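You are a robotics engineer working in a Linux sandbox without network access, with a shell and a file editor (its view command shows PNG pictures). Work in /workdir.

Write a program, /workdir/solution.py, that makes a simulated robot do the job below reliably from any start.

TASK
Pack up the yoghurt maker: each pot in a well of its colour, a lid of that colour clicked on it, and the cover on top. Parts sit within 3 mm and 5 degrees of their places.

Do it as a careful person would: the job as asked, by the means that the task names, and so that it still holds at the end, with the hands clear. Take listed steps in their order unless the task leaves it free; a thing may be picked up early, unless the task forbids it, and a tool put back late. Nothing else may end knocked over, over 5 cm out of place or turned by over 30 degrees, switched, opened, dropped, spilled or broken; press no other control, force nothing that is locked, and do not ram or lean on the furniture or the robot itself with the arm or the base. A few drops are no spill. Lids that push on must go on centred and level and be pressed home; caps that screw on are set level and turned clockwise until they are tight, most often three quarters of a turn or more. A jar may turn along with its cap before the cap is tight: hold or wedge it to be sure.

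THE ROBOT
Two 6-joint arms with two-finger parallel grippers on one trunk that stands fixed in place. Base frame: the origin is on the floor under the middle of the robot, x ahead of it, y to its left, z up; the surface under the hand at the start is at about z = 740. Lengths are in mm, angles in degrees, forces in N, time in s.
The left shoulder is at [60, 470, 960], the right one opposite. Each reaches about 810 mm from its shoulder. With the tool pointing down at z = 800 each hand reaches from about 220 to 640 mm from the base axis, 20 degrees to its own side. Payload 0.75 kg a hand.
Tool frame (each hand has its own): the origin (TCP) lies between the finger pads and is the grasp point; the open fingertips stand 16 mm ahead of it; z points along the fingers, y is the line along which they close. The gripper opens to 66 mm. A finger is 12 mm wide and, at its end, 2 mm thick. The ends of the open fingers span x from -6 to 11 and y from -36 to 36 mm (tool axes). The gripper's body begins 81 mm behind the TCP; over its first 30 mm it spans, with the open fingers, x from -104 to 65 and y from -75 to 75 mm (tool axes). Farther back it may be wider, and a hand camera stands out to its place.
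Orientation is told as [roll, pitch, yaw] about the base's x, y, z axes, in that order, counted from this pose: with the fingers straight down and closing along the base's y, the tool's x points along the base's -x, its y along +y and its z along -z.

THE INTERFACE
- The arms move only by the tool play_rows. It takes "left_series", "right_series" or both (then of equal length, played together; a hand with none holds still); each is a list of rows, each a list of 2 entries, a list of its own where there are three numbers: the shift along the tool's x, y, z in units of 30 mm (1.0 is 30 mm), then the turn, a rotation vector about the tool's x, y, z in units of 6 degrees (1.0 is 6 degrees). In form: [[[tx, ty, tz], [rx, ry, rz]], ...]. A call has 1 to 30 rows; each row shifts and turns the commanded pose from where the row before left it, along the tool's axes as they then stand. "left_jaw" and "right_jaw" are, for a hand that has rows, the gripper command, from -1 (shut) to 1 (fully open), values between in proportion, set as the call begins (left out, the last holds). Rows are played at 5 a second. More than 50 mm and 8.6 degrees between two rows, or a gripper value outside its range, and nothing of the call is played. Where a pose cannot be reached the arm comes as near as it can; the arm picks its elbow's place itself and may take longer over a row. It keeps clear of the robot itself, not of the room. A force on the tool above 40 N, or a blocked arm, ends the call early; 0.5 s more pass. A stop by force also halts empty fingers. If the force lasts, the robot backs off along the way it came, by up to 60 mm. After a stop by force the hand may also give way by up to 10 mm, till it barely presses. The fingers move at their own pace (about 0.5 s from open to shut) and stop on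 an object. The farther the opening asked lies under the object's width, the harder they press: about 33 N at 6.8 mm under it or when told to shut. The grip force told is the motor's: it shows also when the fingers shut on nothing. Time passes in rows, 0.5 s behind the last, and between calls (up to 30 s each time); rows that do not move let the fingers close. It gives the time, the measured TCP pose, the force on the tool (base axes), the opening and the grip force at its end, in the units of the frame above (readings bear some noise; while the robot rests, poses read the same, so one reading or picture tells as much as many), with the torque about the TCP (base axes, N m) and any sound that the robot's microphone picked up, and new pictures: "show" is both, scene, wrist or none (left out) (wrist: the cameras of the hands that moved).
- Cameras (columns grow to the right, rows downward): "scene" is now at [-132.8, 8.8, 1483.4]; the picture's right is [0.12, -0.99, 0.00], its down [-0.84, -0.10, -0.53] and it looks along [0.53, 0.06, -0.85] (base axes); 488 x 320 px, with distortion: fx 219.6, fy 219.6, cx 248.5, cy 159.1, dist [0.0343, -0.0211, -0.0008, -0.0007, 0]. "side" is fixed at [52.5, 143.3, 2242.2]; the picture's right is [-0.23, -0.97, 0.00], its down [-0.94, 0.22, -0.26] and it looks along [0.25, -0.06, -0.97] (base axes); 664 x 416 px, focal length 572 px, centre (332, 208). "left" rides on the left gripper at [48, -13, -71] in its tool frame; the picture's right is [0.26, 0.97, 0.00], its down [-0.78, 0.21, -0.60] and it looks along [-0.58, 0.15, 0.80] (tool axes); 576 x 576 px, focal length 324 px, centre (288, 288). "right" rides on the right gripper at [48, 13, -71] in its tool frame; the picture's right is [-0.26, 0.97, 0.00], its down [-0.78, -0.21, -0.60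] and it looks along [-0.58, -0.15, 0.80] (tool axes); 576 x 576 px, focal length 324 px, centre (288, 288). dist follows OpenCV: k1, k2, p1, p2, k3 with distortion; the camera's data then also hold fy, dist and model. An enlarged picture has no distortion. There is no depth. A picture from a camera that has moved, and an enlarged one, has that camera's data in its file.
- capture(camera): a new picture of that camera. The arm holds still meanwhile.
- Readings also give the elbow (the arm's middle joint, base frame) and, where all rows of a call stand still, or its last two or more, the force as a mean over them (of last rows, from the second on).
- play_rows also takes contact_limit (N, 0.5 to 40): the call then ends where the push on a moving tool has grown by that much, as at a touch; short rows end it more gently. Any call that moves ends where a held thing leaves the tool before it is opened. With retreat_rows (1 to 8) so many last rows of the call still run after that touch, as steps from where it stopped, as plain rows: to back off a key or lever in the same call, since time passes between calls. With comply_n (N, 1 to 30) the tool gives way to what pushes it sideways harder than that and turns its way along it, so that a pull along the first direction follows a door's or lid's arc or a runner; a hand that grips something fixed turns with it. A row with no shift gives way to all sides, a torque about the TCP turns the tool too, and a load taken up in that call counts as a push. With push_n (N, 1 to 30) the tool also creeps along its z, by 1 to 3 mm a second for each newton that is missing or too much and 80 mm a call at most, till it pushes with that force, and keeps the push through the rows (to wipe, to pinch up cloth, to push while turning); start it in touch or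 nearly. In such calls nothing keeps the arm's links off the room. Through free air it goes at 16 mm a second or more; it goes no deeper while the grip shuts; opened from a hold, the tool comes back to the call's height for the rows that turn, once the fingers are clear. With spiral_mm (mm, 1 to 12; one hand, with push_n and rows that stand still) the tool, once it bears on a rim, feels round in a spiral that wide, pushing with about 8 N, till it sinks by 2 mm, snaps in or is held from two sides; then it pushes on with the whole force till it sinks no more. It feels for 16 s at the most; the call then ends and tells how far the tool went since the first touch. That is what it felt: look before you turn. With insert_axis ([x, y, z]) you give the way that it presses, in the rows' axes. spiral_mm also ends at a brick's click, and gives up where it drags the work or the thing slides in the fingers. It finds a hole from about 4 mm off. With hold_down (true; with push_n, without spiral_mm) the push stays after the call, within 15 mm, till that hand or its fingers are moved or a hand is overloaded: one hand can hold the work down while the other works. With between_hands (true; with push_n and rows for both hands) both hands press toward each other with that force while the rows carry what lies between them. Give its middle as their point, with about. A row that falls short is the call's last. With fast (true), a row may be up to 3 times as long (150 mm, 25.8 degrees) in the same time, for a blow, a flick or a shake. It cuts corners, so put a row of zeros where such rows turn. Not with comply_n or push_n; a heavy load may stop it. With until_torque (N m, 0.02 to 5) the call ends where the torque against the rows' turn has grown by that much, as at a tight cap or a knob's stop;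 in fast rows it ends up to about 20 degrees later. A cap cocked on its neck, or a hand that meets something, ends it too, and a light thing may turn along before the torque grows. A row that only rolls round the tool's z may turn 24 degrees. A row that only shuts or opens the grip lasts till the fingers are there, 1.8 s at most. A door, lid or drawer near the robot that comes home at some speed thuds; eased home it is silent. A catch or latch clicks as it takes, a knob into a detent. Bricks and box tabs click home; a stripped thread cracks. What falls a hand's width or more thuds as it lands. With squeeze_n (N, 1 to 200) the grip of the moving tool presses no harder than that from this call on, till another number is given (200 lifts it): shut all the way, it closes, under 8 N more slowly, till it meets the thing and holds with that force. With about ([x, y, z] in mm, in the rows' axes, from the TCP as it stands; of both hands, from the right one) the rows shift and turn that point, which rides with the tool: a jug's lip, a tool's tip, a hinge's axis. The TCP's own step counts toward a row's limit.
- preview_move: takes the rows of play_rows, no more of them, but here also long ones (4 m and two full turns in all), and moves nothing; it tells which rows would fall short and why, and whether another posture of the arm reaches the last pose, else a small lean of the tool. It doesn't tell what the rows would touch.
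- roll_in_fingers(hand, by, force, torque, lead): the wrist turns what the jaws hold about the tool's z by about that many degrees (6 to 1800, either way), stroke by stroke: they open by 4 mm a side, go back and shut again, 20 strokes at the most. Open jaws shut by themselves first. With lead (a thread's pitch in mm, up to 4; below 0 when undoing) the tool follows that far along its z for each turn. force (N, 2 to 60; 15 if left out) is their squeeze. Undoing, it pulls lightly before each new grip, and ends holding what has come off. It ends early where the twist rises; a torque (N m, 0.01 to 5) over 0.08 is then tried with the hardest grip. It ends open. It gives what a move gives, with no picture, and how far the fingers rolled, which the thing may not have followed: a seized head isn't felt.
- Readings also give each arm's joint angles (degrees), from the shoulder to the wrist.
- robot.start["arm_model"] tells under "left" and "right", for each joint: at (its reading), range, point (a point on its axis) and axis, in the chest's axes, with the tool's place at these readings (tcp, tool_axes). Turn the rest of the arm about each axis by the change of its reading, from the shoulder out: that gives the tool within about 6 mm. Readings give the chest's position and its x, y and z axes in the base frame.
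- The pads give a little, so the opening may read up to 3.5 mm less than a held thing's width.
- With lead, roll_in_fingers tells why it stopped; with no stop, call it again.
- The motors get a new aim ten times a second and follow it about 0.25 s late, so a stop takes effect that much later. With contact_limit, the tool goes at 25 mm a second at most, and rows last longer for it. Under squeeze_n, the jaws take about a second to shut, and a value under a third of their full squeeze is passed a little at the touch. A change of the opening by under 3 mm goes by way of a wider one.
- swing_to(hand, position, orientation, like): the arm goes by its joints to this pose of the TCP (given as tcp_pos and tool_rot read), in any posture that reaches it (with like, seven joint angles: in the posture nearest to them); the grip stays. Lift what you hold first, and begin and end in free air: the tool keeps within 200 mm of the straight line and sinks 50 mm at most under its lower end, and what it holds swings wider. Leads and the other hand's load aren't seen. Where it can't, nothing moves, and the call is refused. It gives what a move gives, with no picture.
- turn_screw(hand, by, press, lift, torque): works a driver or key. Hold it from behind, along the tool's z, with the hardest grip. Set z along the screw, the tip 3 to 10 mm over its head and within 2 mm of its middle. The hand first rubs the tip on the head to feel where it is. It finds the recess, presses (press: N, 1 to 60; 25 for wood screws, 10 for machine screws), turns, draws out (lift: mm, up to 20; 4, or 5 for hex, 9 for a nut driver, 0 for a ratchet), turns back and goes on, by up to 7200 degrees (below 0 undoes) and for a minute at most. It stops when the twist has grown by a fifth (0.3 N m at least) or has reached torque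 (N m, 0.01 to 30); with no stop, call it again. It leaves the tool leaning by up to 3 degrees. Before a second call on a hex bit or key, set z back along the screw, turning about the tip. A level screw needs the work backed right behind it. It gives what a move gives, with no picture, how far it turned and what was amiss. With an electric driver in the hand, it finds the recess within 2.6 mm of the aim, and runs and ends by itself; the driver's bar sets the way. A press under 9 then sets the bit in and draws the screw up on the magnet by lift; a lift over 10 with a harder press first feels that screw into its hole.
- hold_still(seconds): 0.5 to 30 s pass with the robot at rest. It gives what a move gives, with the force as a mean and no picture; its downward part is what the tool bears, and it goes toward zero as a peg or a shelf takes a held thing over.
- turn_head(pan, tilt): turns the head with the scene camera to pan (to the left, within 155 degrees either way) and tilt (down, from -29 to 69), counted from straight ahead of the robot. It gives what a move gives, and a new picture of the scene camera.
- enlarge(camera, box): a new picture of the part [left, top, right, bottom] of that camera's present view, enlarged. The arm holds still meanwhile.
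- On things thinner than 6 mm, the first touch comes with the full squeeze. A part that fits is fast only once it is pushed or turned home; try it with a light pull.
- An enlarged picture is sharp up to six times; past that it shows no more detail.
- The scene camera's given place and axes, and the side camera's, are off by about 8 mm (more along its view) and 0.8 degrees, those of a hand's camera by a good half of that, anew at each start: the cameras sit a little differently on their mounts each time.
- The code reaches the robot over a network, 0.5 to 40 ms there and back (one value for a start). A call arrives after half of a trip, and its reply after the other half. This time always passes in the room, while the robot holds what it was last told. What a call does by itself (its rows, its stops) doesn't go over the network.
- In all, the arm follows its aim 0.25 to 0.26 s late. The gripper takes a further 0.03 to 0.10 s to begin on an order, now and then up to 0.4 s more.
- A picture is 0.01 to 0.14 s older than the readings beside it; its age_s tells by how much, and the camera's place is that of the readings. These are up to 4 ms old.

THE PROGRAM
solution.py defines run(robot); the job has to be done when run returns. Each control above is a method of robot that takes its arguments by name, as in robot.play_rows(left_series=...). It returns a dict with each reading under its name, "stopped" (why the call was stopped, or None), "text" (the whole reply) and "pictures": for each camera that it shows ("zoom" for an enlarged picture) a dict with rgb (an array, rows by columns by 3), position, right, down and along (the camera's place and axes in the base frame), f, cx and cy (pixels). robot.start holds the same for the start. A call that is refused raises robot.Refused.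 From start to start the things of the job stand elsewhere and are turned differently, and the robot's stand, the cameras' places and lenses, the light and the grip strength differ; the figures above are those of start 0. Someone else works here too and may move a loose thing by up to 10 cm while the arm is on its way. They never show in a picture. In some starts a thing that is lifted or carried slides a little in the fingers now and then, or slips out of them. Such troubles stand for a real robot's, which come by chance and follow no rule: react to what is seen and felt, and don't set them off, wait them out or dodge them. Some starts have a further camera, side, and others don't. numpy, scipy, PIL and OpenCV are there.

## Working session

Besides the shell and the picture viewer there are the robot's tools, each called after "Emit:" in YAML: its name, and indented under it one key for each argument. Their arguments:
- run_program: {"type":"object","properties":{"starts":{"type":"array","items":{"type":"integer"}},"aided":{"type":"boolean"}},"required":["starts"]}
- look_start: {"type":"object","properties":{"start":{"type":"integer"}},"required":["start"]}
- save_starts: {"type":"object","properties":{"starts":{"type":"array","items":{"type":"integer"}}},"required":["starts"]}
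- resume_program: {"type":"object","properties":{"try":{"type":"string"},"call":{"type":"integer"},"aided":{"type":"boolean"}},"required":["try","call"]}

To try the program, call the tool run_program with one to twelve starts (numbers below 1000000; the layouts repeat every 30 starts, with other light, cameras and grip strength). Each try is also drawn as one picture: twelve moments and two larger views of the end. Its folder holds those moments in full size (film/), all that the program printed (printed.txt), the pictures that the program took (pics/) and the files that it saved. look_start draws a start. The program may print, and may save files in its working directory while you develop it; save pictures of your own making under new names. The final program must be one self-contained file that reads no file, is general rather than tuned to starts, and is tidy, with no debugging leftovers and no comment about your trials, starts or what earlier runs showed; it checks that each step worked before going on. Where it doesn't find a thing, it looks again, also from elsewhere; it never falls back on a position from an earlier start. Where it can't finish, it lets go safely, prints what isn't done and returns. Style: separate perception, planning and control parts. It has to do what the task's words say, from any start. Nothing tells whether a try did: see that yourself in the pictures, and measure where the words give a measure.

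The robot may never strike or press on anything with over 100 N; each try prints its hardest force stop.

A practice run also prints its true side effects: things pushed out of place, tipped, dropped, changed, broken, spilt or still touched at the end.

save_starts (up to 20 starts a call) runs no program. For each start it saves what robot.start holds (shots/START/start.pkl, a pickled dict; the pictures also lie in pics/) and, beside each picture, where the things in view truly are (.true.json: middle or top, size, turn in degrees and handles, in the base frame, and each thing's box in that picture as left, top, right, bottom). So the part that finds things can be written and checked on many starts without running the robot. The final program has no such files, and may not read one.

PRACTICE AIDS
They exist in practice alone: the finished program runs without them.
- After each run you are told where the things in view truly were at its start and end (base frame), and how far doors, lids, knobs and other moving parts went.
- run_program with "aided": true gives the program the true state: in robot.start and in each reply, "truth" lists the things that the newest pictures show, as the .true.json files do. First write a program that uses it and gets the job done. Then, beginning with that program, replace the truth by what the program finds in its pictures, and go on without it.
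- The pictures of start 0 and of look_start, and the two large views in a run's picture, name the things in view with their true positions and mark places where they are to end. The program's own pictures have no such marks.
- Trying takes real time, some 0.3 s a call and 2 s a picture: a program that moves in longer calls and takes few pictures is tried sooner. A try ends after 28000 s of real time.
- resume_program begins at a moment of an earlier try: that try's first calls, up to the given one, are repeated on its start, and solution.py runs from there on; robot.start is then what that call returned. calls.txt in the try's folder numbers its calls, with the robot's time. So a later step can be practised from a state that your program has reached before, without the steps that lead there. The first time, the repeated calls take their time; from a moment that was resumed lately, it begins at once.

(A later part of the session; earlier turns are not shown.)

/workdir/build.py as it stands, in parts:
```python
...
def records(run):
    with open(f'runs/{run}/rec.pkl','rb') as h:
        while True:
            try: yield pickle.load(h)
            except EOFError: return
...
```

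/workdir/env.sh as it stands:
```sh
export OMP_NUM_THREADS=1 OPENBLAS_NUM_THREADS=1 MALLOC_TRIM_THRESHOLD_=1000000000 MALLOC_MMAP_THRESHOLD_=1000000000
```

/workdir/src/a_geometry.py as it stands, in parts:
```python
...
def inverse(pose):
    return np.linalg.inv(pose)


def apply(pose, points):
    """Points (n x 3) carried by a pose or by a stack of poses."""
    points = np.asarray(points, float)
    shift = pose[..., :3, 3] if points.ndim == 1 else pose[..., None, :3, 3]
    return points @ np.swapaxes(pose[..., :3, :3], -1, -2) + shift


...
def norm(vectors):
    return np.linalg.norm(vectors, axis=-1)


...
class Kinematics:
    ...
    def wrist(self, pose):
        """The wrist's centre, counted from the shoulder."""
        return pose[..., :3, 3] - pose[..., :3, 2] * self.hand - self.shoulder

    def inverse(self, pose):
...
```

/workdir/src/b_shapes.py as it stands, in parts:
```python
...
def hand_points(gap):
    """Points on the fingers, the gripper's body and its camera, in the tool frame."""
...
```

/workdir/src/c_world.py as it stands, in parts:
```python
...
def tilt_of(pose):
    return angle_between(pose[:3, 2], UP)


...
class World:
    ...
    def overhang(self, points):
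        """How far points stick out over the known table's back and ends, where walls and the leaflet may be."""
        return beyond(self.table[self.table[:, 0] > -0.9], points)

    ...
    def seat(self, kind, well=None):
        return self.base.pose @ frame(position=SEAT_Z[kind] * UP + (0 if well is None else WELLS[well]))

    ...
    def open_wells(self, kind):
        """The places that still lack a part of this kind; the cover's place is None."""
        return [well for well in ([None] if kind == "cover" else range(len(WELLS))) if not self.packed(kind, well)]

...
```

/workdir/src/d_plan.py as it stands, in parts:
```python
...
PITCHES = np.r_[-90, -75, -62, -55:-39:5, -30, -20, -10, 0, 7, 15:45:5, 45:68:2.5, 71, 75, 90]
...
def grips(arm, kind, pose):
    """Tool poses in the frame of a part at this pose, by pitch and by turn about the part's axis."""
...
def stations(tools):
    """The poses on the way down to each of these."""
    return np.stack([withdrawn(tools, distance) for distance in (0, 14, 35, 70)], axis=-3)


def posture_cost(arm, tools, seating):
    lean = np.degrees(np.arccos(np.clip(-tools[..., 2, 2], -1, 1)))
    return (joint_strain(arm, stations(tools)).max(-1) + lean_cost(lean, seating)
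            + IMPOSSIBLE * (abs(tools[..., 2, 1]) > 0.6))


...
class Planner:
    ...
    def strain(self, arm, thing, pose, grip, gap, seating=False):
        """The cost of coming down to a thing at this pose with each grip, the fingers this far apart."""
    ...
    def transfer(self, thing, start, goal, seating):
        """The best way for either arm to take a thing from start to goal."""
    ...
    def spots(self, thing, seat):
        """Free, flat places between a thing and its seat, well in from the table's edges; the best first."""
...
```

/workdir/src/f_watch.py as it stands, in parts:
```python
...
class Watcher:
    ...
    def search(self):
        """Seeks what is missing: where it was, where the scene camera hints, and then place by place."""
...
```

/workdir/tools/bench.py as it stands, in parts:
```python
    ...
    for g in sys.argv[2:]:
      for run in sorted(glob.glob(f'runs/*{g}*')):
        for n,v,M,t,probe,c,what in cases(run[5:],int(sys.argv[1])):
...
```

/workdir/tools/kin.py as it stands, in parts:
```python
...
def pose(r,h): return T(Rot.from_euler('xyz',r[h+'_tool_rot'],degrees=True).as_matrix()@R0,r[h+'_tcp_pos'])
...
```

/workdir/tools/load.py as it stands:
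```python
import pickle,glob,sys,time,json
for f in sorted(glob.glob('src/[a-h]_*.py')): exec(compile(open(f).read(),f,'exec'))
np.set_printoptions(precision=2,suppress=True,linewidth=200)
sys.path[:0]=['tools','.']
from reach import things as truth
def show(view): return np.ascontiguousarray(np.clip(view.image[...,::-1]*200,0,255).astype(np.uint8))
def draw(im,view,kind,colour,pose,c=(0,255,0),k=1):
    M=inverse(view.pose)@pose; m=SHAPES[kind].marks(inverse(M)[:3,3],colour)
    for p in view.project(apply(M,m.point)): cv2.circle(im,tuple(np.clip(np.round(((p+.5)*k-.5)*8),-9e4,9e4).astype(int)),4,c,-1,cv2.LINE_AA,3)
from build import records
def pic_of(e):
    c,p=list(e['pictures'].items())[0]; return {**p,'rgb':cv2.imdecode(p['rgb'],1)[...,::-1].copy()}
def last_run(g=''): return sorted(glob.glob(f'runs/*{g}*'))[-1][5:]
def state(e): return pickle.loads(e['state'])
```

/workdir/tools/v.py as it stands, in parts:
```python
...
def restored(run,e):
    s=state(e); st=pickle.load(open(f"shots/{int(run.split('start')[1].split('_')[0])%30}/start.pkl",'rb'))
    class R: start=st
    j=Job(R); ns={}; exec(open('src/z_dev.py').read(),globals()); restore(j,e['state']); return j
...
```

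```bash
cd /workdir && ./L "" 170 | head -150
```

```text
 23 left cal 6 6 [-0.42 -0.35  0.54  3.22  0.88  1.63] [0. 0. 0. 0. 0. 0.] [501.02 121.05 740.06]
 38 right cal 6 6 [-1.28 -0.34  0.55  3.2   0.85  1.85] [ 0.75  0.01  0.19 -2.15  0.62 -1.66] [506.37 127.86 739.93]
 38 13 things
 38 MOVE right blue pot None ([ 360. -100.  748.] 0.00) 7.70 -20.00
 40   look 0.6s 3 blue pot [-9.2  2.7 -1.4]
 43   look 0.3s 2 blue pot [ 0.   0.6 -0.1]
 45   gap 53.00 [-0.63 -0.92 -0.85] [ 549.19 -422.86  738.51] 0.01
 47   in hand [-0.    1.08 -0.   -0.99 -0.34  0.18] (0.98 0.77) 53.00
 47   look 0.3s 1
 49   settled 1 [-0.57 -0.11 -2.06]
 57   look 0.6s 4 red pot [-13.5   0.2   9. ] blue pot [ 1.1  0.2 -0.8]
 57 MOVE left blue pot 2 False 2.00 25.00
 60   look 0.7s 4 blue pot [ 0.5 -0.1 -0.9] yellow pot [ 10.8 -10.8   0.3]
 63   look 0.7s 3 blue pot [ 0.   0.4 -0. ]
 66   gap 53.30 [ 0.33 -0.54 -0.17] [ 359.88 -101.07  747.48] 0.06
 68   in hand [-0.11 -0.3   0.    1.56  0.14  0.33] (0.73 0.99) 53.30
 68   look 0.2s 0 UNSEEN base
 70   in hand [-0.08 -0.03  0.    0.05 -0.09 -0.  ] (0.71 0.98) 53.30
 70   look 0.1s 0 UNSEEN base
 73   settled 2 [-0.3   0.14  0.75]
 74   enter [ 2.05 -0.22 17.28]
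 75   floor [ 1.86 -0.86  0.49]
 80   look 0.3s 1 blue pot [-0.9 -0.6 -0.4]
 80   left [ -0.43   0.21 145.77  -1.56   1.14   0.06] True
 80 MOVE right red pot None ([350. -70. 748.] 0.00) 6.03 7.00
 83   look 0.3s 2 red pot [-4.1 -0.6 -1. ]
 86   look 0.3s 2 red pot [-0.1  0.3  0.1]
 88   gap 52.60 [ 0.3   0.61 -1.25] [ 534.27 -139.41  747.07] 0.05
 90   in hand [-0.09  0.27 -0.    0.07 -0.44  0.43] (0.94 0.95) 52.60
 90   look 0.3s 1
 91   settled 0 [0.55 0.06 0.11]
 99   look 0.6s 5 red pot [ 0.5 -0.3 -0.8]
 99 MOVE left red pot 5 False 1.01 15.00
102   look 0.5s 3 red pot [ 0.3 -0.4 -0.4]
105   look 0.6s 3 red pot [-0.   0.4  0.6]
107   gap 52.60 [ 0.85  0.24 -0.44] [351.69 -70.42 747.65] 0.04
109   in hand [-0.12 -0.49  0.    0.78  0.11 -0.22] (0.92 0.85) 52.60
109   look 0.3s 1 base [ 1.5 -1.3  0.7]
111   in hand [-0.07 -0.02  0.    0.02 -0.08  0.  ] (0.92 0.91) 52.60
111   look 0.3s 1 base [-0.3 -0.   0.2]
114   settled 2 [ 0.9   0.08 -0.06]
115   enter [-0.03 -0.52 19.69]
116   floor [ 0.21  0.38 -0.12]
121   look 0.6s 2 red pot [-0.4 -0.8 -0.1]
121   left [ -0.45   0.35 151.99   0.77  -0.27  -0.54] True
121 MOVE right red pot 1 False 4.86 40.00
124   look 0.4s 2 red pot [-0.1 -2.3  1.4]
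127   look 0.2s 1 red pot [-0.4  0.3  0.6]
131   gap 53.10 [-0.7  -1.31 -3.22] [588.32 -45.21 747.6 ] 0.10
133   in hand [ 0.2   0.22 -0.    1.34  0.14 -0.07] (0.86 0.73) 53.10
133   look 0.3s 1 base [1.5 2.3 0.9]
135   in hand [ 0.17  0.05 -0.    0.08  0.11 -0.1 ] (0.83 0.65) 53.10
135   look 0.3s 1 base [-0.2  0.  -0.1]
139   settled 3 [-0.49  0.07 -0.8 ]
140   enter [ 0.55  1.63 20.24]
143   floor [0.27 1.51 0.03]
148   look 0.3s 2 red pot [-0.3 -2.9 -0.9]
148   left [   0.04   -0.44 -126.06   -0.07   -0.12   -0.46] True
148 MOVE left yellow pot 4 False 5.45 35.00
151   look 0.4s 2 yellow pot [0.1 0.9 0.3]
154   look 0.3s 2 yellow pot [-0.2  0.1  0.2]
157   gap 53.10 [-0.49 -1.57  0.06] [ 328.18 -185.33  748.13] 0.06
159   in hand [-0.14 -0.11  0.    0.16  0.07 -0.13] (0.91 0.82) 53.10
159   look 0.4s 1 base [ 0.2  2.5 -0. ]
161   in hand [-0.04  0.02 -0.   -0.05 -0.05 -0.  ] (0.91 0.82) 53.10
161   look 0.3s 1 base [-0.  -0.1 -0.1]
163   settled 1 [-0.4   0.43 -1.94]
164   enter [-0.67  0.32 17.01]
165   floor [0.05 0.5  0.43]
170   look 0.4s 5 blue pot [ 20.2 -37.2  -1.9] tilt 14 yellow pot [ 0.3 -1.9 -0.6]
170   left [ -0.36   0.2  128.26   0.01   0.01  -0.17] True
170 MOVE right yellow pot 0 False 3.41 30.00
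173   look 0.6s 1 yellow pot [-13.6   7.4   1.3]
176   look 0.2s 1 yellow pot [0.1 0.2 0.7]
179   gap 53.10 [-0.1   0.14  0.08] [ 654.4 -311.8  738.5] 0.06
181   in hand [-0.19  0.35  0.   -0.28 -0.46  0.13] (0.91 0.81) 53.10
181   look 0.1s 1 base [ 0.  -1.1  1.1]
183   in hand [-0.09  0.02  0.   -0.03 -0.11  0.  ] (0.90 0.81) 53.10
183   look 0.2s 1 base [-0.2  0.4 -0.2]
185   settled 1 [-0.33  0.42  1.72]
186   enter [-0.76 -0.22 14.4 ]
187   floor [-0.56  0.3  -0.09]
192   look 0.5s 4 yellow pot [ 0.8 -0.5 -0.6]
192   left [   0.15   -0.49 -120.55    0.25   -0.45   -0.36] True
192 MOVE right blue pot None ([330. 140. 740.] 0.00) 7.16 40.00
194   look 0.5s 1 blue pot [-19.8  32.3   4.4]
194 MOVE right blue pot None ([320. 160. 740.] 0.00) 6.57 40.00
196   look 0.2s 1 blue pot [-0.  -0.4 -0.1]
199   look 0.2s 0 LOST blue pot UNSEEN blue pot
199 SETBACK the blue pot is not where it was
204   look 0.6s 1 blue pot [-56.4  -7.8  -0.5]
204 MOVE right blue pot None ([350. -70. 748.] 0.00) 6.69 25.00
206   look 0.2s 1 blue pot [-0.2 -0.   0.5]
209   look 0.3s 1 blue pot [-0.1  0.3  0.6]
213   gap 53.20 [-0.68 -0.43 -2.43] [ 663.   -213.92  738.64] 0.07
215   in hand [-0.13  0.19  0.   -0.12 -0.29  0.53] (0.45 0.98) 53.20
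215   look 0.1s 1
218   settled 2 [-0.05  0.85  1.39]
226   look 0.5s 4 blue pot [ 1.2 -1.  -1.1]
226 MOVE left blue pot 3 False 1.01 15.00
229   look 0.2s 2 blue pot [-0.  -0.4 -0.5]
232   look 0.4s 2 blue pot [-0.3  0.4  0.3]
234   gap 53.10 [ 0.51 -1.19  0.61] [351.45 -71.58 747.53] 0.04
236   in hand [-0.05 -0.35  0.    0.57  0.26 -0.32] (0.74 0.82) 53.10
236   look 0.2s 1 base [-0.7  0.9 -0.3]
238   in hand [-0.1  -0.1  -0.    0.07 -0.14  0.08] (0.79 0.95) 53.10
238   look 0.2s 1 base [-0.3 -0.2  0.2]
241   settled 2 [ 0.34 -0.54 -0.86]
242   enter [ 0.48 -0.23 17.04]
243   floor [ 0.68 -0.74 -0.15]
248   look 0.3s 2 blue pot [ 0.  -0.7 -0.5]
248   left [ -0.52   0.27 144.6    0.2    0.76  -0.35] True
248 MOVE left blue lid 2 False 3.15 25.00
250   look 0.2s 1 blue lid [-0.  -0.   0.8]
253   look 0.2s 1 blue lid [0.1 0.3 0.2]
255   gap 55.70 [-0.67 -1.09  0.49] [442.76 -61.24 747.85] 0.05
257   in hand [-0.06 -1.22 -0.    0.04  0.04  0.25] (0.80 0.76) 55.70
257   look 0.0s 0 UNSEEN base
259   in hand [ 0.16  0.12  0.   -0.04  0.06 -0.02] (0.77 0.78) 55.70
259   look 0.0s 0 UNSEEN base
262   settled 2 [-0.45  0.83 -0.92]
263   enter [ 0.43 -2.62  7.41]
267   pressed 14 [-1.63  0.29 -1.  ] True
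272   look 0.1s 1 blue lid [ 0.5 -0.9 -0.1]
272   left [ -0.54   0.28 145.93  -0.34   1.63  -1.08] True
272 MOVE left red lid 5 False 3.23 7.00
274   look 0.3s 4 red lid [ 1.9  2.2 -0.8]
277   look 0.4s 4 red lid [-0.2  1.2  0.4]
279   gap 55.60 [-0.27  0.26 -0.56] [322.47 380.33 747.33] 0.00
281   in hand [ 0.04  0.57  0.   -1.03  0.05  0.48] (0.81 0.91) 55.60
281   look 0.3s 1 base [ 0.6 -0.8 -0.2]
283   in hand [-0.01 -0.28  0.    0.08 -0.   -0.13] (0.79 0.88) 55.60
283   look 0.3s 1 base [ 0.1  0.  -0. ]
289   settled 5 [-0.32 -0.58 -0.35]
290   enter [ 1.35 -1.02  7.91]
294   in hand [ 0.04 -0.15  0.    0.02 -0.02 -0.05] (0.82 0.84) 55.60
294   look 0.2s 1 base [-0.1  0.3  0. ]
296   in hand [-0.02  0.23  0.   -0.05  0.01  0.06] (0.80 0.94) 55.60
296   look 0.2s 1 base [-0.  -0.4 -0.1]
298   settled 1 [ 0.13 -0.24 -0.17]
299   enter [ 1.47 -0.61  1.64]
301   pressed 14 [-0.77  0.34 -0.72] True
306   look 0.2s 2 red lid [ 0.1 -0.3  0.5]
306   left [ -0.53   0.31 152.02   0.89   0.04  -0.36] True
306 MOVE right red lid None ([350. -70. 748.] 0.00) 7.29 -10.00
309   look 0.2s 1 red lid [-2.8  1.9 -3.1]
312   look 0.1s 1 red lid [0.3 0.9 0.7]
314   gap 55.50 [-0.27 -1.23 -0.79] [ 370.91 -443.9   739.11] 0.01
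316   in hand [ 0.06  0.46 -0.   -0.98 -0.36  0.29] (0.78 1.00) 55.50
316   look 0.1s 0
```

```bash
cd /workdir && cat > tools/s.py <<'EOF'
"""s.py [glob]: only the unusual lines of the logs of a batch"""
import sys,glob,re
g=sys.argv[1] if sys.argv[1:] else sorted(glob.glob('runs/*'))[-1][5:8]
nums=lambda s:[float(x) for x in re.findall(r'-?\d+\.?\d*',s)]
for run in sorted(glob.glob(f'runs/*{g}*')):
    print('==',run[5:]); move=None; hot=0
    for l in open(run+'/log.txt'):
        l=re.sub(r' +',' ',l.rstrip()); w=l.split(); k=w[1] if len(w)>1 else ''; v=nums(l)[1:]; odd=False
        if k=='MOVE': move=l; kind=w[4] if w[3]!='cover' else 'cover'; odd=hot>0; hot=max(hot-1,0)
        elif k=='SETBACK': odd=True; hot=1
        elif k in('left','right') and 'cal' in l: odd=v[0]<5
        elif k=='left': odd='False' in l or max(abs(v[3]),abs(v[4]),abs(v[5]))>2.6
        elif k=='gap': odd=max(map(abs,v[1:3]))>3 or abs(v[3])>4 or v[-1]>15
        elif k=='in': odd=max(map(abs,v[:6]))>3 or v[7]<.5
        elif k=='look': odd=hot or 'LOST' in l or re.search('UNSEEN (?!base)',l) or v[0]>3 or any(abs(x)>22 for b in re.findall(r'\[(.*?)\]',l) for x in nums(b))
        elif k=='settled': odd=v[0]>6 or max(abs(v[1]),abs(v[2]))>1.3
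        elif k=='enter': odd=v[2]>(21.5 if kind=='pot' else 7)
        elif k=='floor': odd=abs(v[2])>2.5
        elif k=='pressed': odd='False' in l
        elif k=='cover': odd=max(map(abs,v))>1.5
        elif 'things' in l: odd=v[0]!=13
        else: odd=True
        if odd:
            if move and k not in('END',): print(move[:110])
            if k!='MOVE': print(l[:170])
            move=None
EOF
printf '#!/bin/bash\ncd /workdir; python tools/s.py "$@"\n' > S; chmod +x S; ./S
```

```text
== 020_start0
148 MOVE left yellow pot 4 False 5.45 35.00
170 look 0.4s 5 blue pot [ 20.2 -37.2 -1.9] tilt 14 yellow pot [ 0.3 -1.9 -0.6]
192 MOVE right blue pot None ([330. 140. 740.] 0.00) 7.16 40.00
194 look 0.5s 1 blue pot [-19.8 32.3 4.4]
194 MOVE right blue pot None ([320. 160. 740.] 0.00) 6.57 40.00
199 look 0.2s 0 LOST blue pot UNSEEN blue pot
199 SETBACK the blue pot is not where it was
204 look 0.6s 1 blue pot [-56.4 -7.8 -0.5]
204 MOVE right blue pot None ([350. -70. 748.] 0.00) 6.69 25.00
248 MOVE left blue lid 2 False 3.15 25.00
263 enter [ 0.43 -2.62 7.41]
272 MOVE left red lid 5 False 3.23 7.00
290 enter [ 1.35 -1.02 7.91]
393 MOVE left blue lid 3 False 3.17 -20.00
402 in hand [ 0.06 -6.86 -0. 1.35 0.06 0.8 ] (0.81 1.00) 55.90
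406 enter [ 1.29 -1.16 7.94]
410 pressed 14 [ 2.14 -1.49 3.23] False
419 look 0.5s 6 UNSEEN red lid yellow lid [-0.3 -0. 0.1] blue lid [ 0.2 0.8 -0.1] blue lid [-0. -0.2 0. ] red lid [ 0. -0.2 -0.3] yellow lid [-0.2 -0.5 -0.1]
421 look 0.3s 1 UNSEEN red lid
452 END []
```

Emit:
run_program:
  starts: [1,3,4,5]

```text
start 1: the program ran to its end; ended at 802 s after 448 calls; force stops 0; side effects: yoghurt lid2 is still touched; yoghurt pot3 is still touched; picture: runs/021_start1/film.png
truly, at the start (base frame, mm): yoghurt maker base middle [469.0, 330.0, 767.0], turned -90.0 degrees; yoghurt pot middle [538.0, -20.0, 782.0], turned 39.0 degrees; yoghurt pot middle [330.0, 280.0, 774.0], turned 82.0 degrees; yoghurt pot middle [449.0, 132.0, 782.0], turned -90.0 degrees; yoghurt pot middle [633.0, 189.0, 774.0], turned 161.0 degrees; yoghurt pot middle [606.0, 101.0, 780.0], turned 146.0 degrees; yoghurt pot middle [600.0, -122.0, 778.0], turned 40.0 degrees; clear cover middle [497.0, 620.0, 790.0], turned -90.0 degrees; pot lid middle [434.0, 881.0, 748.0], turned 114.0 degrees; pot lid middle [626.0, 322.0, 748.0], turned 14.0 degrees; pot lid middle [316.0, 619.0, 756.0], turned -63.0 degrees; pot lid middle [415.0, 41.0, 756.0], turned 177.0 degrees; pot lid middle [348.0, -167.0, 748.0], turned 159.0 degrees; pot lid middle [323.0, 533.0, 756.0], turned -90.0 degrees; parts board middle [449.0, 40.0, 744.0], turned -90.0 degrees; yoghurt maker leaflet middle [786.0, 323.0, 873.0], turned -92.0 degrees
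truly, at the end (base frame, mm): yoghurt maker base middle [469.0, 330.0, 767.0], turned -90.0 degrees; yoghurt pot middle [507.0, 330.0, 796.0], turned 36.0 degrees; yoghurt pot middle [508.0, 260.0, 796.0], turned 71.0 degrees; yoghurt pot middle [507.0, 400.0, 796.0], turned -89.0 degrees; yoghurt pot middle [487.0, 84.0, 782.0], turned -176.0 degrees; yoghurt pot middle [430.0, 400.0, 796.0], turned -123.0 degrees; yoghurt pot middle [430.0, 330.0, 796.0], turned 99.0 degrees; clear cover middle [481.0, 582.0, 814.0], turned -118.0 degrees; pot lid middle [507.0, 330.0, 830.0], turned 98.0 degrees; pot lid middle [430.0, 330.0, 830.0], turned -23.0 degrees; pot lid middle [487.0, 84.0, 816.0], turned -106.0 degrees; pot lid middle [507.0, 400.0, 830.0], turned -172.0 degrees; pot lid middle [430.0, 400.0, 830.0], turned -37.0 degrees; pot lid middle [508.0, 260.0, 830.0], turned -149.0 degrees; parts board middle [449.0, 40.0, 744.0], turned -90.0 degrees; yoghurt maker leaflet middle [786.0, 323.0, 873.0], turned -92.0 degrees
Setback: the left arm was stopped: stopped in row 15 (left hand): the held thing left the tool; the commanded pose is now the measured one.
Setback: the blue lid is not where it was.
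Setback: the blue lid is not where the hand took it.
Setback: the left hand is held up.
Setback: the left arm refused a move: row 1 steps farther than a row can; nothing moved.
Setback: the left arm refused a move: row 1 steps farther than a row can; nothing moved.
Setback: the left arm refused a move: row 1 steps farther than a row can; nothing moved.
Setback: the left arm refused a move: row 1 steps farther than a row can; nothing moved.
Setback: the left arm refused a move: row 1 steps farther than a row can; nothing moved.
Setback: the left arm refused a move: row 1 steps farther than a row can; nothing moved.

start 3: the program ran to its end; ended at 485 s after 248 calls; force stops 0; side effects: none; picture: runs/021_start3/film.png
truly, at the start (base frame, mm): yoghurt maker base middle [473.0, 229.0, 767.0], turned -88.0 degrees; yoghurt pot middle [724.0, -116.0, 774.0], turned 141.0 degrees; yoghurt pot middle [603.0, -214.0, 779.0], turned 136.0 degrees; yoghurt pot middle [321.0, -227.0, 774.0], turned 71.0 degrees; yoghurt pot middle [462.0, -105.0, 782.0], turned 166.0 degrees; yoghurt pot middle [622.0, -29.0, 774.0], turned -65.0 degrees; yoghurt pot middle [447.0, -226.0, 778.0], turned 15.0 degrees; clear cover middle [504.0, 565.0, 790.0], turned 83.0 degrees; pot lid middle [309.0, 441.0, 756.0], turned 88.0 degrees; pot lid middle [323.0, 72.0, 755.0], turned 175.0 degrees; pot lid middle [355.0, 538.0, 756.0], turned 174.0 degrees; pot lid middle [376.0, -9.0, 756.0], turned 93.0 degrees; pot lid middle [364.0, -107.0, 756.0], turned 23.0 degrees; pot lid middle [313.0, 179.0, 748.0], turned 151.0 degrees; parts board middle [449.0, -60.0, 744.0], turned -90.0 degrees; yoghurt maker leaflet middle [779.0, 230.0, 873.0], turned -90.0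 degrees
truly, at the end (base frame, mm): yoghurt maker base middle [473.0, 229.0, 767.0], turned -88.0 degrees; yoghurt pot middle [724.0, -116.0, 774.0], turned 141.0 degrees; yoghurt pot middle [515.0, 161.0, 796.0], turned -136.0 degrees; yoghurt pot middle [509.0, 302.0, 796.0], turned -128.0 degrees; yoghurt pot middle [437.0, 157.0, 796.0], turned 151.0 degrees; yoghurt pot middle [512.0, 232.0, 796.0], turned -55.0 degrees; yoghurt pot middle [434.0, 228.0, 796.0], turned 95.0 degrees; clear cover middle [504.0, 565.0, 790.0], turned 83.0 degrees; pot lid middle [309.0, 441.0, 756.0], turned 88.0 degrees; pot lid middle [323.0, 72.0, 755.0], turned 175.0 degrees; pot lid middle [355.0, 538.0, 756.0], turned 174.0 degrees; pot lid middle [376.0, -9.0, 756.0], turned 92.0 degrees; pot lid middle [364.0, -107.0, 756.0], turned 22.0 degrees; pot lid middle [313.0, 179.0, 748.0], turned 151.0 degrees; parts board middle [449.0, 520.0, 744.0], turned -90.0 degrees
Setback: no pot is in sight and in reach.
Setback: no pot is in sight and in reach.
Setback: no pot is in sight and in reach.
Setback: no pot is in sight and in reach.

start 4: the program ran to its end; ended at 872 s after 460 calls; force stops 0; side effects: none; picture: runs/021_start4/film.png
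truly, at the start (base frame, mm): yoghurt maker base middle [483.0, 38.0, 767.0], turned 179.0 degrees; yoghurt pot middle [518.0, -475.0, 774.0], turned 76.0 degrees; yoghurt pot middle [739.0, -218.0, 774.0], turned -5.0 degrees; yoghurt pot middle [308.0, 133.0, 774.0], turned 27.0 degrees; yoghurt pot middle [514.0, -388.0, 774.0], turned 52.0 degrees; yoghurt pot middle [607.0, -351.0, 779.0], turned -1.0 degrees; yoghurt pot middle [426.0, -268.0, 782.0], turned -45.0 degrees; clear cover middle [524.0, 380.0, 790.0], turned 82.0 degrees; pot lid middle [373.0, 371.0, 756.0], turned -92.0 degrees; pot lid middle [456.0, 193.0, 748.0], turned 28.0 degrees; pot lid middle [364.0, 534.0, 752.0], turned -50.0 degrees; pot lid middle [429.0, -112.0, 756.0], turned -47.0 degrees; pot lid middle [330.0, -191.0, 756.0], turned 114.0 degrees; pot lid middle [368.0, 295.0, 756.0], turned 79.0 degrees; parts board middle [449.0, -210.0, 744.0], turned -90.0 degrees; parts board middle [478.0, 367.0, 744.0], turned -92.0 degrees
truly, at the end (base frame, mm): yoghurt maker base middle [483.0, 38.0, 767.0], turned 179.0 degrees; yoghurt pot middle [553.0, 76.0, 796.0], turned 60.0 degrees; yoghurt pot middle [484.0, 78.0, 796.0], turned 56.0 degrees; yoghurt pot middle [553.0, -1.0, 796.0], turned 2.0 degrees; yoghurt pot middle [413.0, 79.0, 796.0], turned 120.0 degrees; yoghurt pot middle [482.0, 0.0, 796.0], turned 24.0 degrees; yoghurt pot middle [413.0, 0.0, 796.0], turned -22.0 degrees; clear cover middle [483.0, 38.0, 828.0], turned 179.0 degrees; pot lid middle [553.0, 76.0, 830.0], turned -163.0 degrees; pot lid middle [484.0, 78.0, 830.0], turned 51.0 degrees; pot lid middle [413.0, 79.0, 830.0], turned 19.0 degrees; pot lid middle [553.0, -1.0, 830.0], turned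 -127.0 degrees; pot lid middle [482.0, 0.0, 830.0], turned 156.0 degrees; pot lid middle [413.0, 0.0, 830.0], turned 46.0 degrees
Setback: the blue lid is not where the hand took it.
Setback: the blue lid is not where the hand took it.

start 5: the program ran to its end; ended at 781 s after 422 calls; force stops 0; side effects: none; picture: runs/021_start5/film.png
truly, at the start (base frame, mm): yoghurt maker base middle [469.0, 80.0, 767.0], turned -90.0 degrees; yoghurt pot middle [318.0, -195.0, 782.0], turned -11.0 degrees; yoghurt pot middle [633.0, -75.0, 774.0], turned -33.0 degrees; yoghurt pot middle [428.0, -243.0, 782.0], turned 2.0 degrees; yoghurt pot middle [463.0, -368.0, 779.0], turned 57.0 degrees; yoghurt pot middle [572.0, -172.0, 782.0], turned 121.0 degrees; yoghurt pot middle [628.0, 81.0, 774.0], turned 94.0 degrees; clear cover middle [523.0, 421.0, 789.0], turned 88.0 degrees; pot lid middle [349.0, 418.0, 756.0], turned 174.0 degrees; pot lid middle [411.0, -127.0, 756.0], turned -20.0 degrees; pot lid middle [361.0, 496.0, 756.0], turned 94.0 degrees; pot lid middle [614.0, -347.0, 752.0], turned 173.0 degrees; pot lid middle [315.0, 23.0, 748.0], turned 90.0 degrees; pot lid middle [309.0, 242.0, 755.0], turned -86.0 degrees; parts board middle [449.0, -210.0, 744.0], turned -90.0 degrees; parts board middle [434.0, 370.0, 744.0], turned -88.0 degrees
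truly, at the end (base frame, mm): yoghurt maker base middle [469.0, 80.0, 767.0], turned -90.0 degrees; yoghurt pot middle [508.0, 81.0, 796.0], turned -15.0 degrees; yoghurt pot middle [430.0, 81.0, 796.0], turned 1.0 degrees; yoghurt pot middle [430.0, 11.0, 796.0], turned 23.0 degrees; yoghurt pot middle [508.0, 151.0, 796.0], turned 178.0 degrees; yoghurt pot middle [429.0, 150.0, 796.0], turned 140.0 degrees; yoghurt pot middle [508.0, 9.0, 796.0], turned 83.0 degrees; clear cover middle [468.0, 81.0, 828.0], turned 90.0 degrees; pot lid middle [429.0, 150.0, 830.0], turned 131.0 degrees; pot lid middle [430.0, 81.0, 830.0], turned -38.0 degrees; pot lid middle [430.0, 11.0, 830.0], turned 8.0 degrees; pot lid middle [508.0, 151.0, 830.0], turned -156.0 degrees; pot lid middle [508.0, 81.0, 830.0], turned 90.0 degrees; pot lid middle [508.0, 9.0, 830.0], turned -30.0 degrees; parts board middle [434.0, 370.0, 744.0], turned -88.0 degrees
Setback: there is no way to set the yellow lid down there.
```

```bash
cd /workdir && ./S
```

```text
== 021_start1
 39 12 things
 47 survey [] 1
 89 MOVE left blue pot 2 False 0.50 -0.00
 94 look 1.1s 3 blue pot [88.6 6.4 0.4] yellow pot [ 5.9 -5.8 -2.2] tilt 3
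140 MOVE right yellow pot None ([500. 80. 748.] 0.00) 7.69 40.00
151 in hand [ 0.05 1.52 -0. 0.51 0.12 -4.19] (0.79 0.58) 52.70
183 MOVE left red pot 5 False 6.97 40.00
190 gap 52.80 [ 0.82 -0.32 0.1 ] [592.98 98.83 747.94] 18.91
192 in hand [ 0.04 -17.08 0. 31.08 0.26 -14.39] (0.95 0.97) 46.40
203 MOVE left yellow lid 0 False 1.64 -0.00
220 enter [ 1.63 -1.25 7.02]
317 MOVE left red lid 5 False 7.20 40.00
327 in hand [-0.31 3.02 -0. 0.98 0.19 0.72] (0.81 0.56) 56.00
329 in hand [-0.23 0.32 -0. 0.02 -0.03 -0.19] (0.81 0.46) 56.00
340 look 0.7s 5 UNSEEN blue lid UNSEEN blue lid red lid [ 1. -1.8 1.1] yellow lid [ 0.3 -1.1 -0.1] yellow lid [ 0.2 -0.6 -0.4] red lid [ 0.4 -0.8 -0.3]
342 MOVE left cover None False 0.94 -0.00
350 SETBACK the left arm was stopped: stopped in row 15 (left hand): the held thing left the tool; the commanded pose is now the measured one
355 look 1.2s 1 cover [ 8.4 54.7 19.7]
357 look 0.5s 6 UNSEEN blue lid blue lid [ 0.4 8.1 -8.5] red lid [ 0.2 0.2 -0.3] yellow lid [ 0.3 -0. -0.2] yellow lid [ 0.2 0.1 -0. ] red lid [0.1 0. 0.1]
359 look 0.4s 3 blue lid [-0.3 0.2 0.1] blue lid [-0.4 -7.6 8.7]
359 MOVE left blue lid 3 False 3.13 7.00
377 pressed 14 [-0.46 0.92 -0.08] False
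379 pressed 26 [-1.46 0.92 -0.67] False
386 look 0.6s 6 UNSEEN blue lid blue lid [ 1.2 6.2 -10.4] red lid [ 0.3 -0.7 0.8] yellow lid [ 0.2 -0.5 1.1] yellow lid [ 0.3 -0.6 0.8] red lid [ 0.5 -0.6 0.5]
388 look 0.3s 3 blue lid [-0. 0.1 0.2] blue lid [ -8.7 -80.4 -49.6] tilt 18
388 MOVE left blue lid 3 False 2.12 7.00
390 look 0.2s 0 LOST blue lid UNSEEN blue lid
390 SETBACK the blue lid is not where it was
394 look 7.6s 1 LOST blue lid
396 look 6.7s 2 blue lid [ 9. 74.8 61.3] tilt 10
396 MOVE left blue lid 3 False 3.24 7.00
412 pressed 14 [-1.09 0.86 -0.33] False
414 pressed 26 [-1.41 0.84 -0.83] False
421 look 0.4s 6 UNSEEN blue lid blue lid [ 1.1 5.7 -7.4] red lid [ 0.3 -0.6 -0.3] yellow lid [ 0.5 -0.6 -0.4] yellow lid [-0. -1. -0.2] tilt 6 red lid [ 0.4 -0.5 -0.4]
428 MOVE left blue lid 3 False 3.13 -0.00
438 in hand [-0.01 0.24 0. -0.01 0.31 2.46] (0.88 0.14) 52.60
438 SETBACK the blue lid is not where the hand took it
440 in hand [ 0.06 -13.34 0.01 6.89 0.08 18.88] (0.86 0.37) 52.60
440 look 0.0s 0
442 SETBACK the left hand is held up
443 SETBACK the left arm refused a move: row 1 steps farther than a row can; nothing moved
444 SETBACK the left arm refused a move: row 1 steps farther than a row can; nothing moved
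445 SETBACK the left arm refused a move: row 1 steps farther than a row can; nothing moved
446 SETBACK the left arm refused a move: row 1 steps farther than a row can; nothing moved
447 SETBACK the left arm refused a move: row 1 steps farther than a row can; nothing moved
448 SETBACK the left arm refused a move: row 1 steps farther than a row can; nothing moved
448 END ['blue lid', 'cover']
== 021_start3
 40 MOVE right yellow pot None ([480. 30. 748.] 0.00) 7.52 25.00
 50 in hand [ 0.34 8.5 -0.03 -4.33 -0.1 -9.18] (0.89 0.89) 52.90
123 MOVE left blue pot 3 False 5.18 35.00
137 enter [ 0.55 -2. 21.87]
145 look 0.5s 5 UNSEEN blue pot yellow pot [ 1.3 5.1 -0.6] tilt 9
211 MOVE left yellow pot 4 False 0.98 15.00
232 SETBACK no pot is in sight and in reach
237 look 0.3s 1 red pot [-5.2 8.9 -0.6]
237 SETBACK no pot is in sight and in reach
241 look 0.2s 1
241 SETBACK no pot is in sight and in reach
245 look 0.2s 1
245 SETBACK no pot is in sight and in reach
248 END ['red pot', 'yellow lid', 'red lid', 'blue lid', 'blue lid', 'yellow lid', 'red lid', 'cover']
== 021_start4
 69 MOVE right red pot 1 False 2.18 20.00
 86 enter [ 2.49 2.23 21.82]
116 MOVE left red pot 5 False 2.36 25.00
119 look 11.9s 4 LOST blue pot red pot [ 0.5 -1.1 -0.8]
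122 look 10.6s 4 LOST blue pot red pot [0.2 0.5 0.8]
129 look 0.6s 1 LOST blue pot base [ 1. -0.9 1. ]
131 look 0.6s 1 LOST blue pot base [-0.1 0.1 0.5]
141 look 0.7s 2 LOST blue pot red pot [-1.8 0.6 -2.5]
234 MOVE left blue lid 2 False 5.77 30.00
237 look 0.2s 1 blue lid [ 1.2 35. -5. ] tilt 10
237 MOVE right blue lid 2 False 6.29 35.00
249 in hand [-0.06 -0.59 -0. -0.26 -0.22 0.67] (0.80 0.37) 55.70
249 SETBACK the blue lid is not where the hand took it
252 in hand [ 0.01 -0.03 -0. -0.17 -0.23 0.03] (0.63 0.47) 55.70
252 look 0.0s 0
262 look 0.2s 1 blue lid [-0.4 -0.4 -0.9]
262 MOVE right blue lid 2 False 5.91 35.00
271 in hand [-0.05 -1.4 -0. 0.8 -0.14 -1.11] (0.80 0.37) 55.70
271 SETBACK the blue lid is not where the hand took it
274 in hand [ 0.05 0.08 0. 1.05 -0.23 -2.39] (0.62 0.48) 55.80
274 look 0.0s 0
284 look 0.2s 1 blue lid [-0.4 -0.3 -0.8]
284 MOVE right blue lid 2 False 5.91 35.00
293 in hand [-0.01 -0.75 0. 0.3 -0.17 1.02] (0.80 0.40) 56.10
295 in hand [ 0.01 -0.53 -0. -0.18 0.02 0.45] (0.77 0.38) 56.10
349 MOVE left yellow lid 0 False 2.08 7.00
365 enter [ 0.89 -0.7 7.17]
374 MOVE left yellow lid 4 False 1.84 7.00
391 enter [ 1.99 -1.42 9.34]
400 MOVE left blue lid 3 False 3.11 -10.00
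425 look 0.8s 5 UNSEEN yellow lid UNSEEN red lid blue lid [ 1.4 -0.3 -1.8] yellow lid [-0.6 -0.3 -0.4] red lid [-0.6 0.3 -0.7] blue lid [-0.1 -0.1 0. ]
427 look 0.4s 2 UNSEEN yellow lid red lid [ 0.9 -1. -0.8]
460 END []
== 021_start5
 39 MOVE left yellow pot 0 False 3.22 30.00
 54 enter [ 1.59 -2.17 22.47]
 85 MOVE right blue pot 3 False 0.98 15.00
103 floor [0.33 1.27 2.78]
212 MOVE left yellow lid 0 False 3.54 20.00
219 gap 55.60 [-0.98 1.1 -1.52] [309.24 246.27 747.38] 15.46
221 in hand [-0.29 -5.2 0. 1.65 -0.04 1.43] (0.81 0.96) 55.60
318 MOVE right yellow lid 4 False 4.45 25.00
326 SETBACK there is no way to set the yellow lid down there
329 look 0.1s 0
339 look 0.3s 2 yellow lid [ 0.5 -0. -1.4]
339 MOVE right yellow lid 4 False 4.94 30.00
355 enter [0.87 2.12 7.58]
364 MOVE left red lid 5 False 1.72 -0.00
390 look 0.7s 5 UNSEEN blue lid UNSEEN blue lid yellow lid [-0.7 0.1 1.6] red lid [-0.5 -0.2 0.5] red lid [ 0.6 -0.3 -0. ] tilt 4 yellow lid [ 0.1 -0.9 -1. ]
392 MOVE left cover None False 1.23 7.00
421 left [ 0.26 -0.21 0.09 2.44 1.26 -4.23] True
422 END []
```

```bash
cd /workdir && . ./env.sh && python tools/v.py 021_start1 340 355 357 359 386 388
```

```text
(no output)
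```

View /workdir/views/a.png

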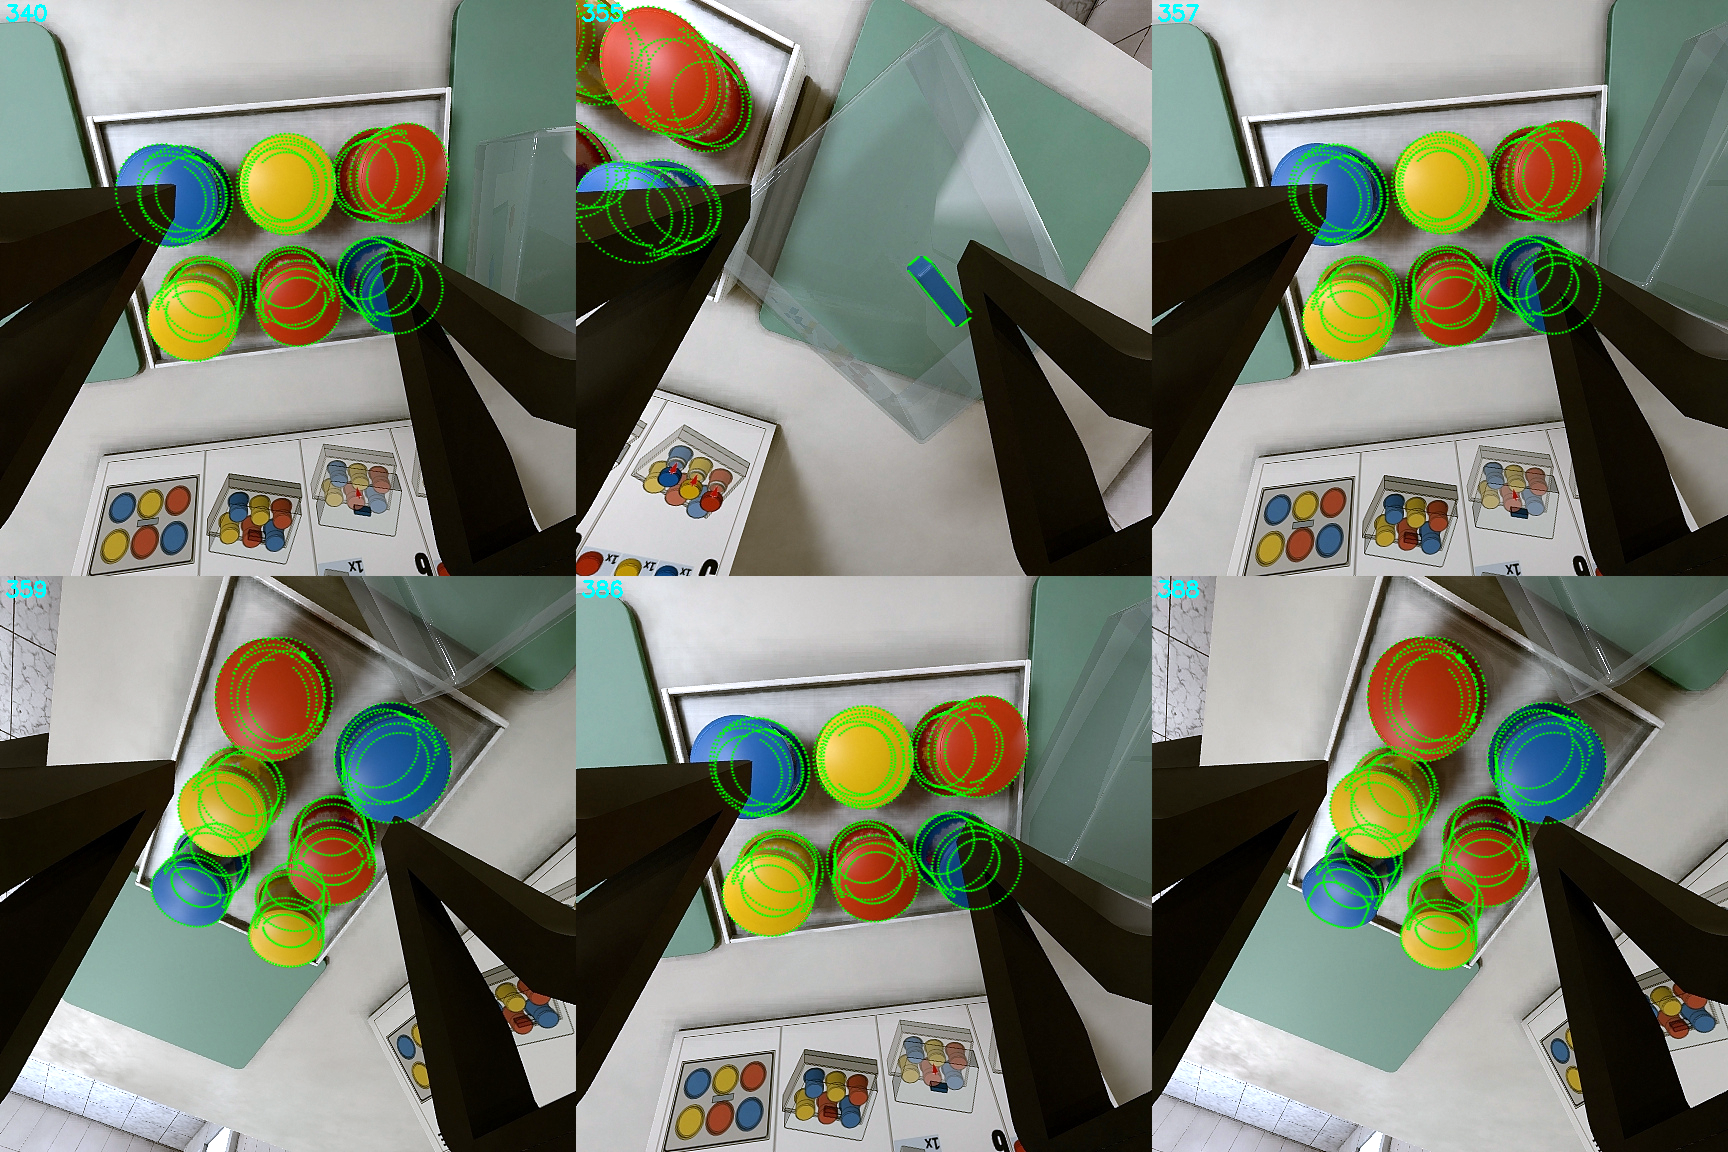

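```bash
cd /workdir && . ./env.sh && cat > /tmp/t.py <<'EOF'
exec(open('tools/v.py').read())
run=last_run('021_start3'); R={e['n']:e for e in records(run)}
j=restored(run,R[238]); w=j.world; P=j.planner; t=[t for t in w.things if t.kind=='pot' and not t.packed][0]; a=j.arms[1]; t.lost=False
print(t.pose[:3,3],tilt_of(t.pose),a.offsets,norm(t.pose[:2,3]-a.kinematics.shoulder[:2]))
G=grips(a,'pot',t.pose)
for p,g in zip(PITCHES,G):
    if p>44:
        tools=t.pose@g[0]; st=stations(tools); print(p,P.strain(a,t,t.pose,g,66).min().round(1),posture_cost(a,t.pose@g,False).min().round(1),norm(a.kinematics.wrist(st)),(a.kinematics.inverse(st)-a.offsets)[0],w.overhang(apply(tools,hand_points(66))).max().round(),apply(tools,hand_points(66))[:,2].min().round())
print(a.kinematics.limits.T)
for s in P.spots(t,w.seat('pot',1)): print(s[:3,3],P.transfer(t,t.pose,s,False).cost,P.transfer(t,s,w.seat('pot',w.open_wells('pot')[0]),True).cost)
EOF
python /tmp/t.py; python tools/v.py 021_start4 249 293 295
```

```text
[ 728.92 -116.65  738.59] 0.006216662977555315 [-1.11 -0.05  0.08  2.47 -0.22 -2.08] 756.5134240303057
45.0 1000.5 1000.5 [611.75 611.44 611.57 613.39] [28.95 80.76 11.15 -2.47 43.28  2.07] 42.0 781.0
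47.5 1000.6 1000.6 [605.67 605.2  605.11 606.57] [28.95 80.16 13.65 -2.47 38.89  2.07] 41.0 781.0
50.0 1000.6 1000.6 [599.96 599.33 599.   600.08] [28.95 74.17 27.09 -2.47 28.93  2.07] 40.0 781.0
52.5 1000.7 1000.7 [594.65 593.85 593.27 593.95] [28.95 71.86 33.18 -2.47 22.65  2.07] 39.0 781.0
55.0 1000.7 1000.7 [589.76 588.78 587.94 588.2 ] [28.95 70.42 37.58 -2.46 17.19  2.07] 38.0 782.0
57.5 1000.8 1000.8 [585.32 584.15 583.03 582.84] [28.95 69.48 41.04 -2.46 12.17  2.07] 37.0 780.0
60.0 1000.9 1000.9 [581.33 579.97 578.56 577.91] [28.95 68.9  43.84 -2.45  7.46  2.06] 37.0 776.0
62.5 1001.0 1001.0 [577.82 576.26 574.56 573.41] [28.95 68.6  46.12 -2.42  2.98  2.03] 36.0 772.0
65.0 1001.0 1001.0 [574.8  573.04 571.03 569.38] [  28.95   68.53   47.97  177.44    1.75 -177.83] 35.0 768.0
67.5 1001.1 1001.1 [572.29 570.32 567.99 565.83] [  28.95   68.67   49.45  177.5     5.86 -177.9 ] 35.0 764.0
71.0 1001.2 1001.2 [569.65 567.38 564.6  561.68] [  28.95   69.18   50.94  177.52   11.36 -177.91] 34.0 758.0
75.0 1001.4 1001.4 [567.9  565.28 561.98 558.18] [  28.95   70.15   51.9   177.52   17.3  -177.91] 33.0 752.0
90.0 2002.0 2002.0 [573.59 569.68 564.4  557.26] [  28.95   77.16   48.69  177.53   36.09 -177.92] 30.0 728.0
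[[-175. -104.    2. -175. -105. -175.]
 [ 175.   70.  178.  175.  126.  175.]]
[480.  30. 748.] 1000.0 0.9941920152878665
[530.  30. 748.] 1000.0 1.9035074760334276
[490. -20. 748.] 1000.0 2.2221034734530654
[460. -60. 748.] 1000.0 3.08988670897819
[540. -20. 748.] 1000.0 4.589927205038637
[510. -70. 748.] 1000.0 5.705798227402253
[ 460. -110.  748.] 1000.0 5.770560723056609
[330. 260. 740.] 1000.0 0.40199612664334416
[320. 310. 740.] 1000.0 0.37832942872831793
[380. 620. 748.] 1000.0 0.4053514352480875
```

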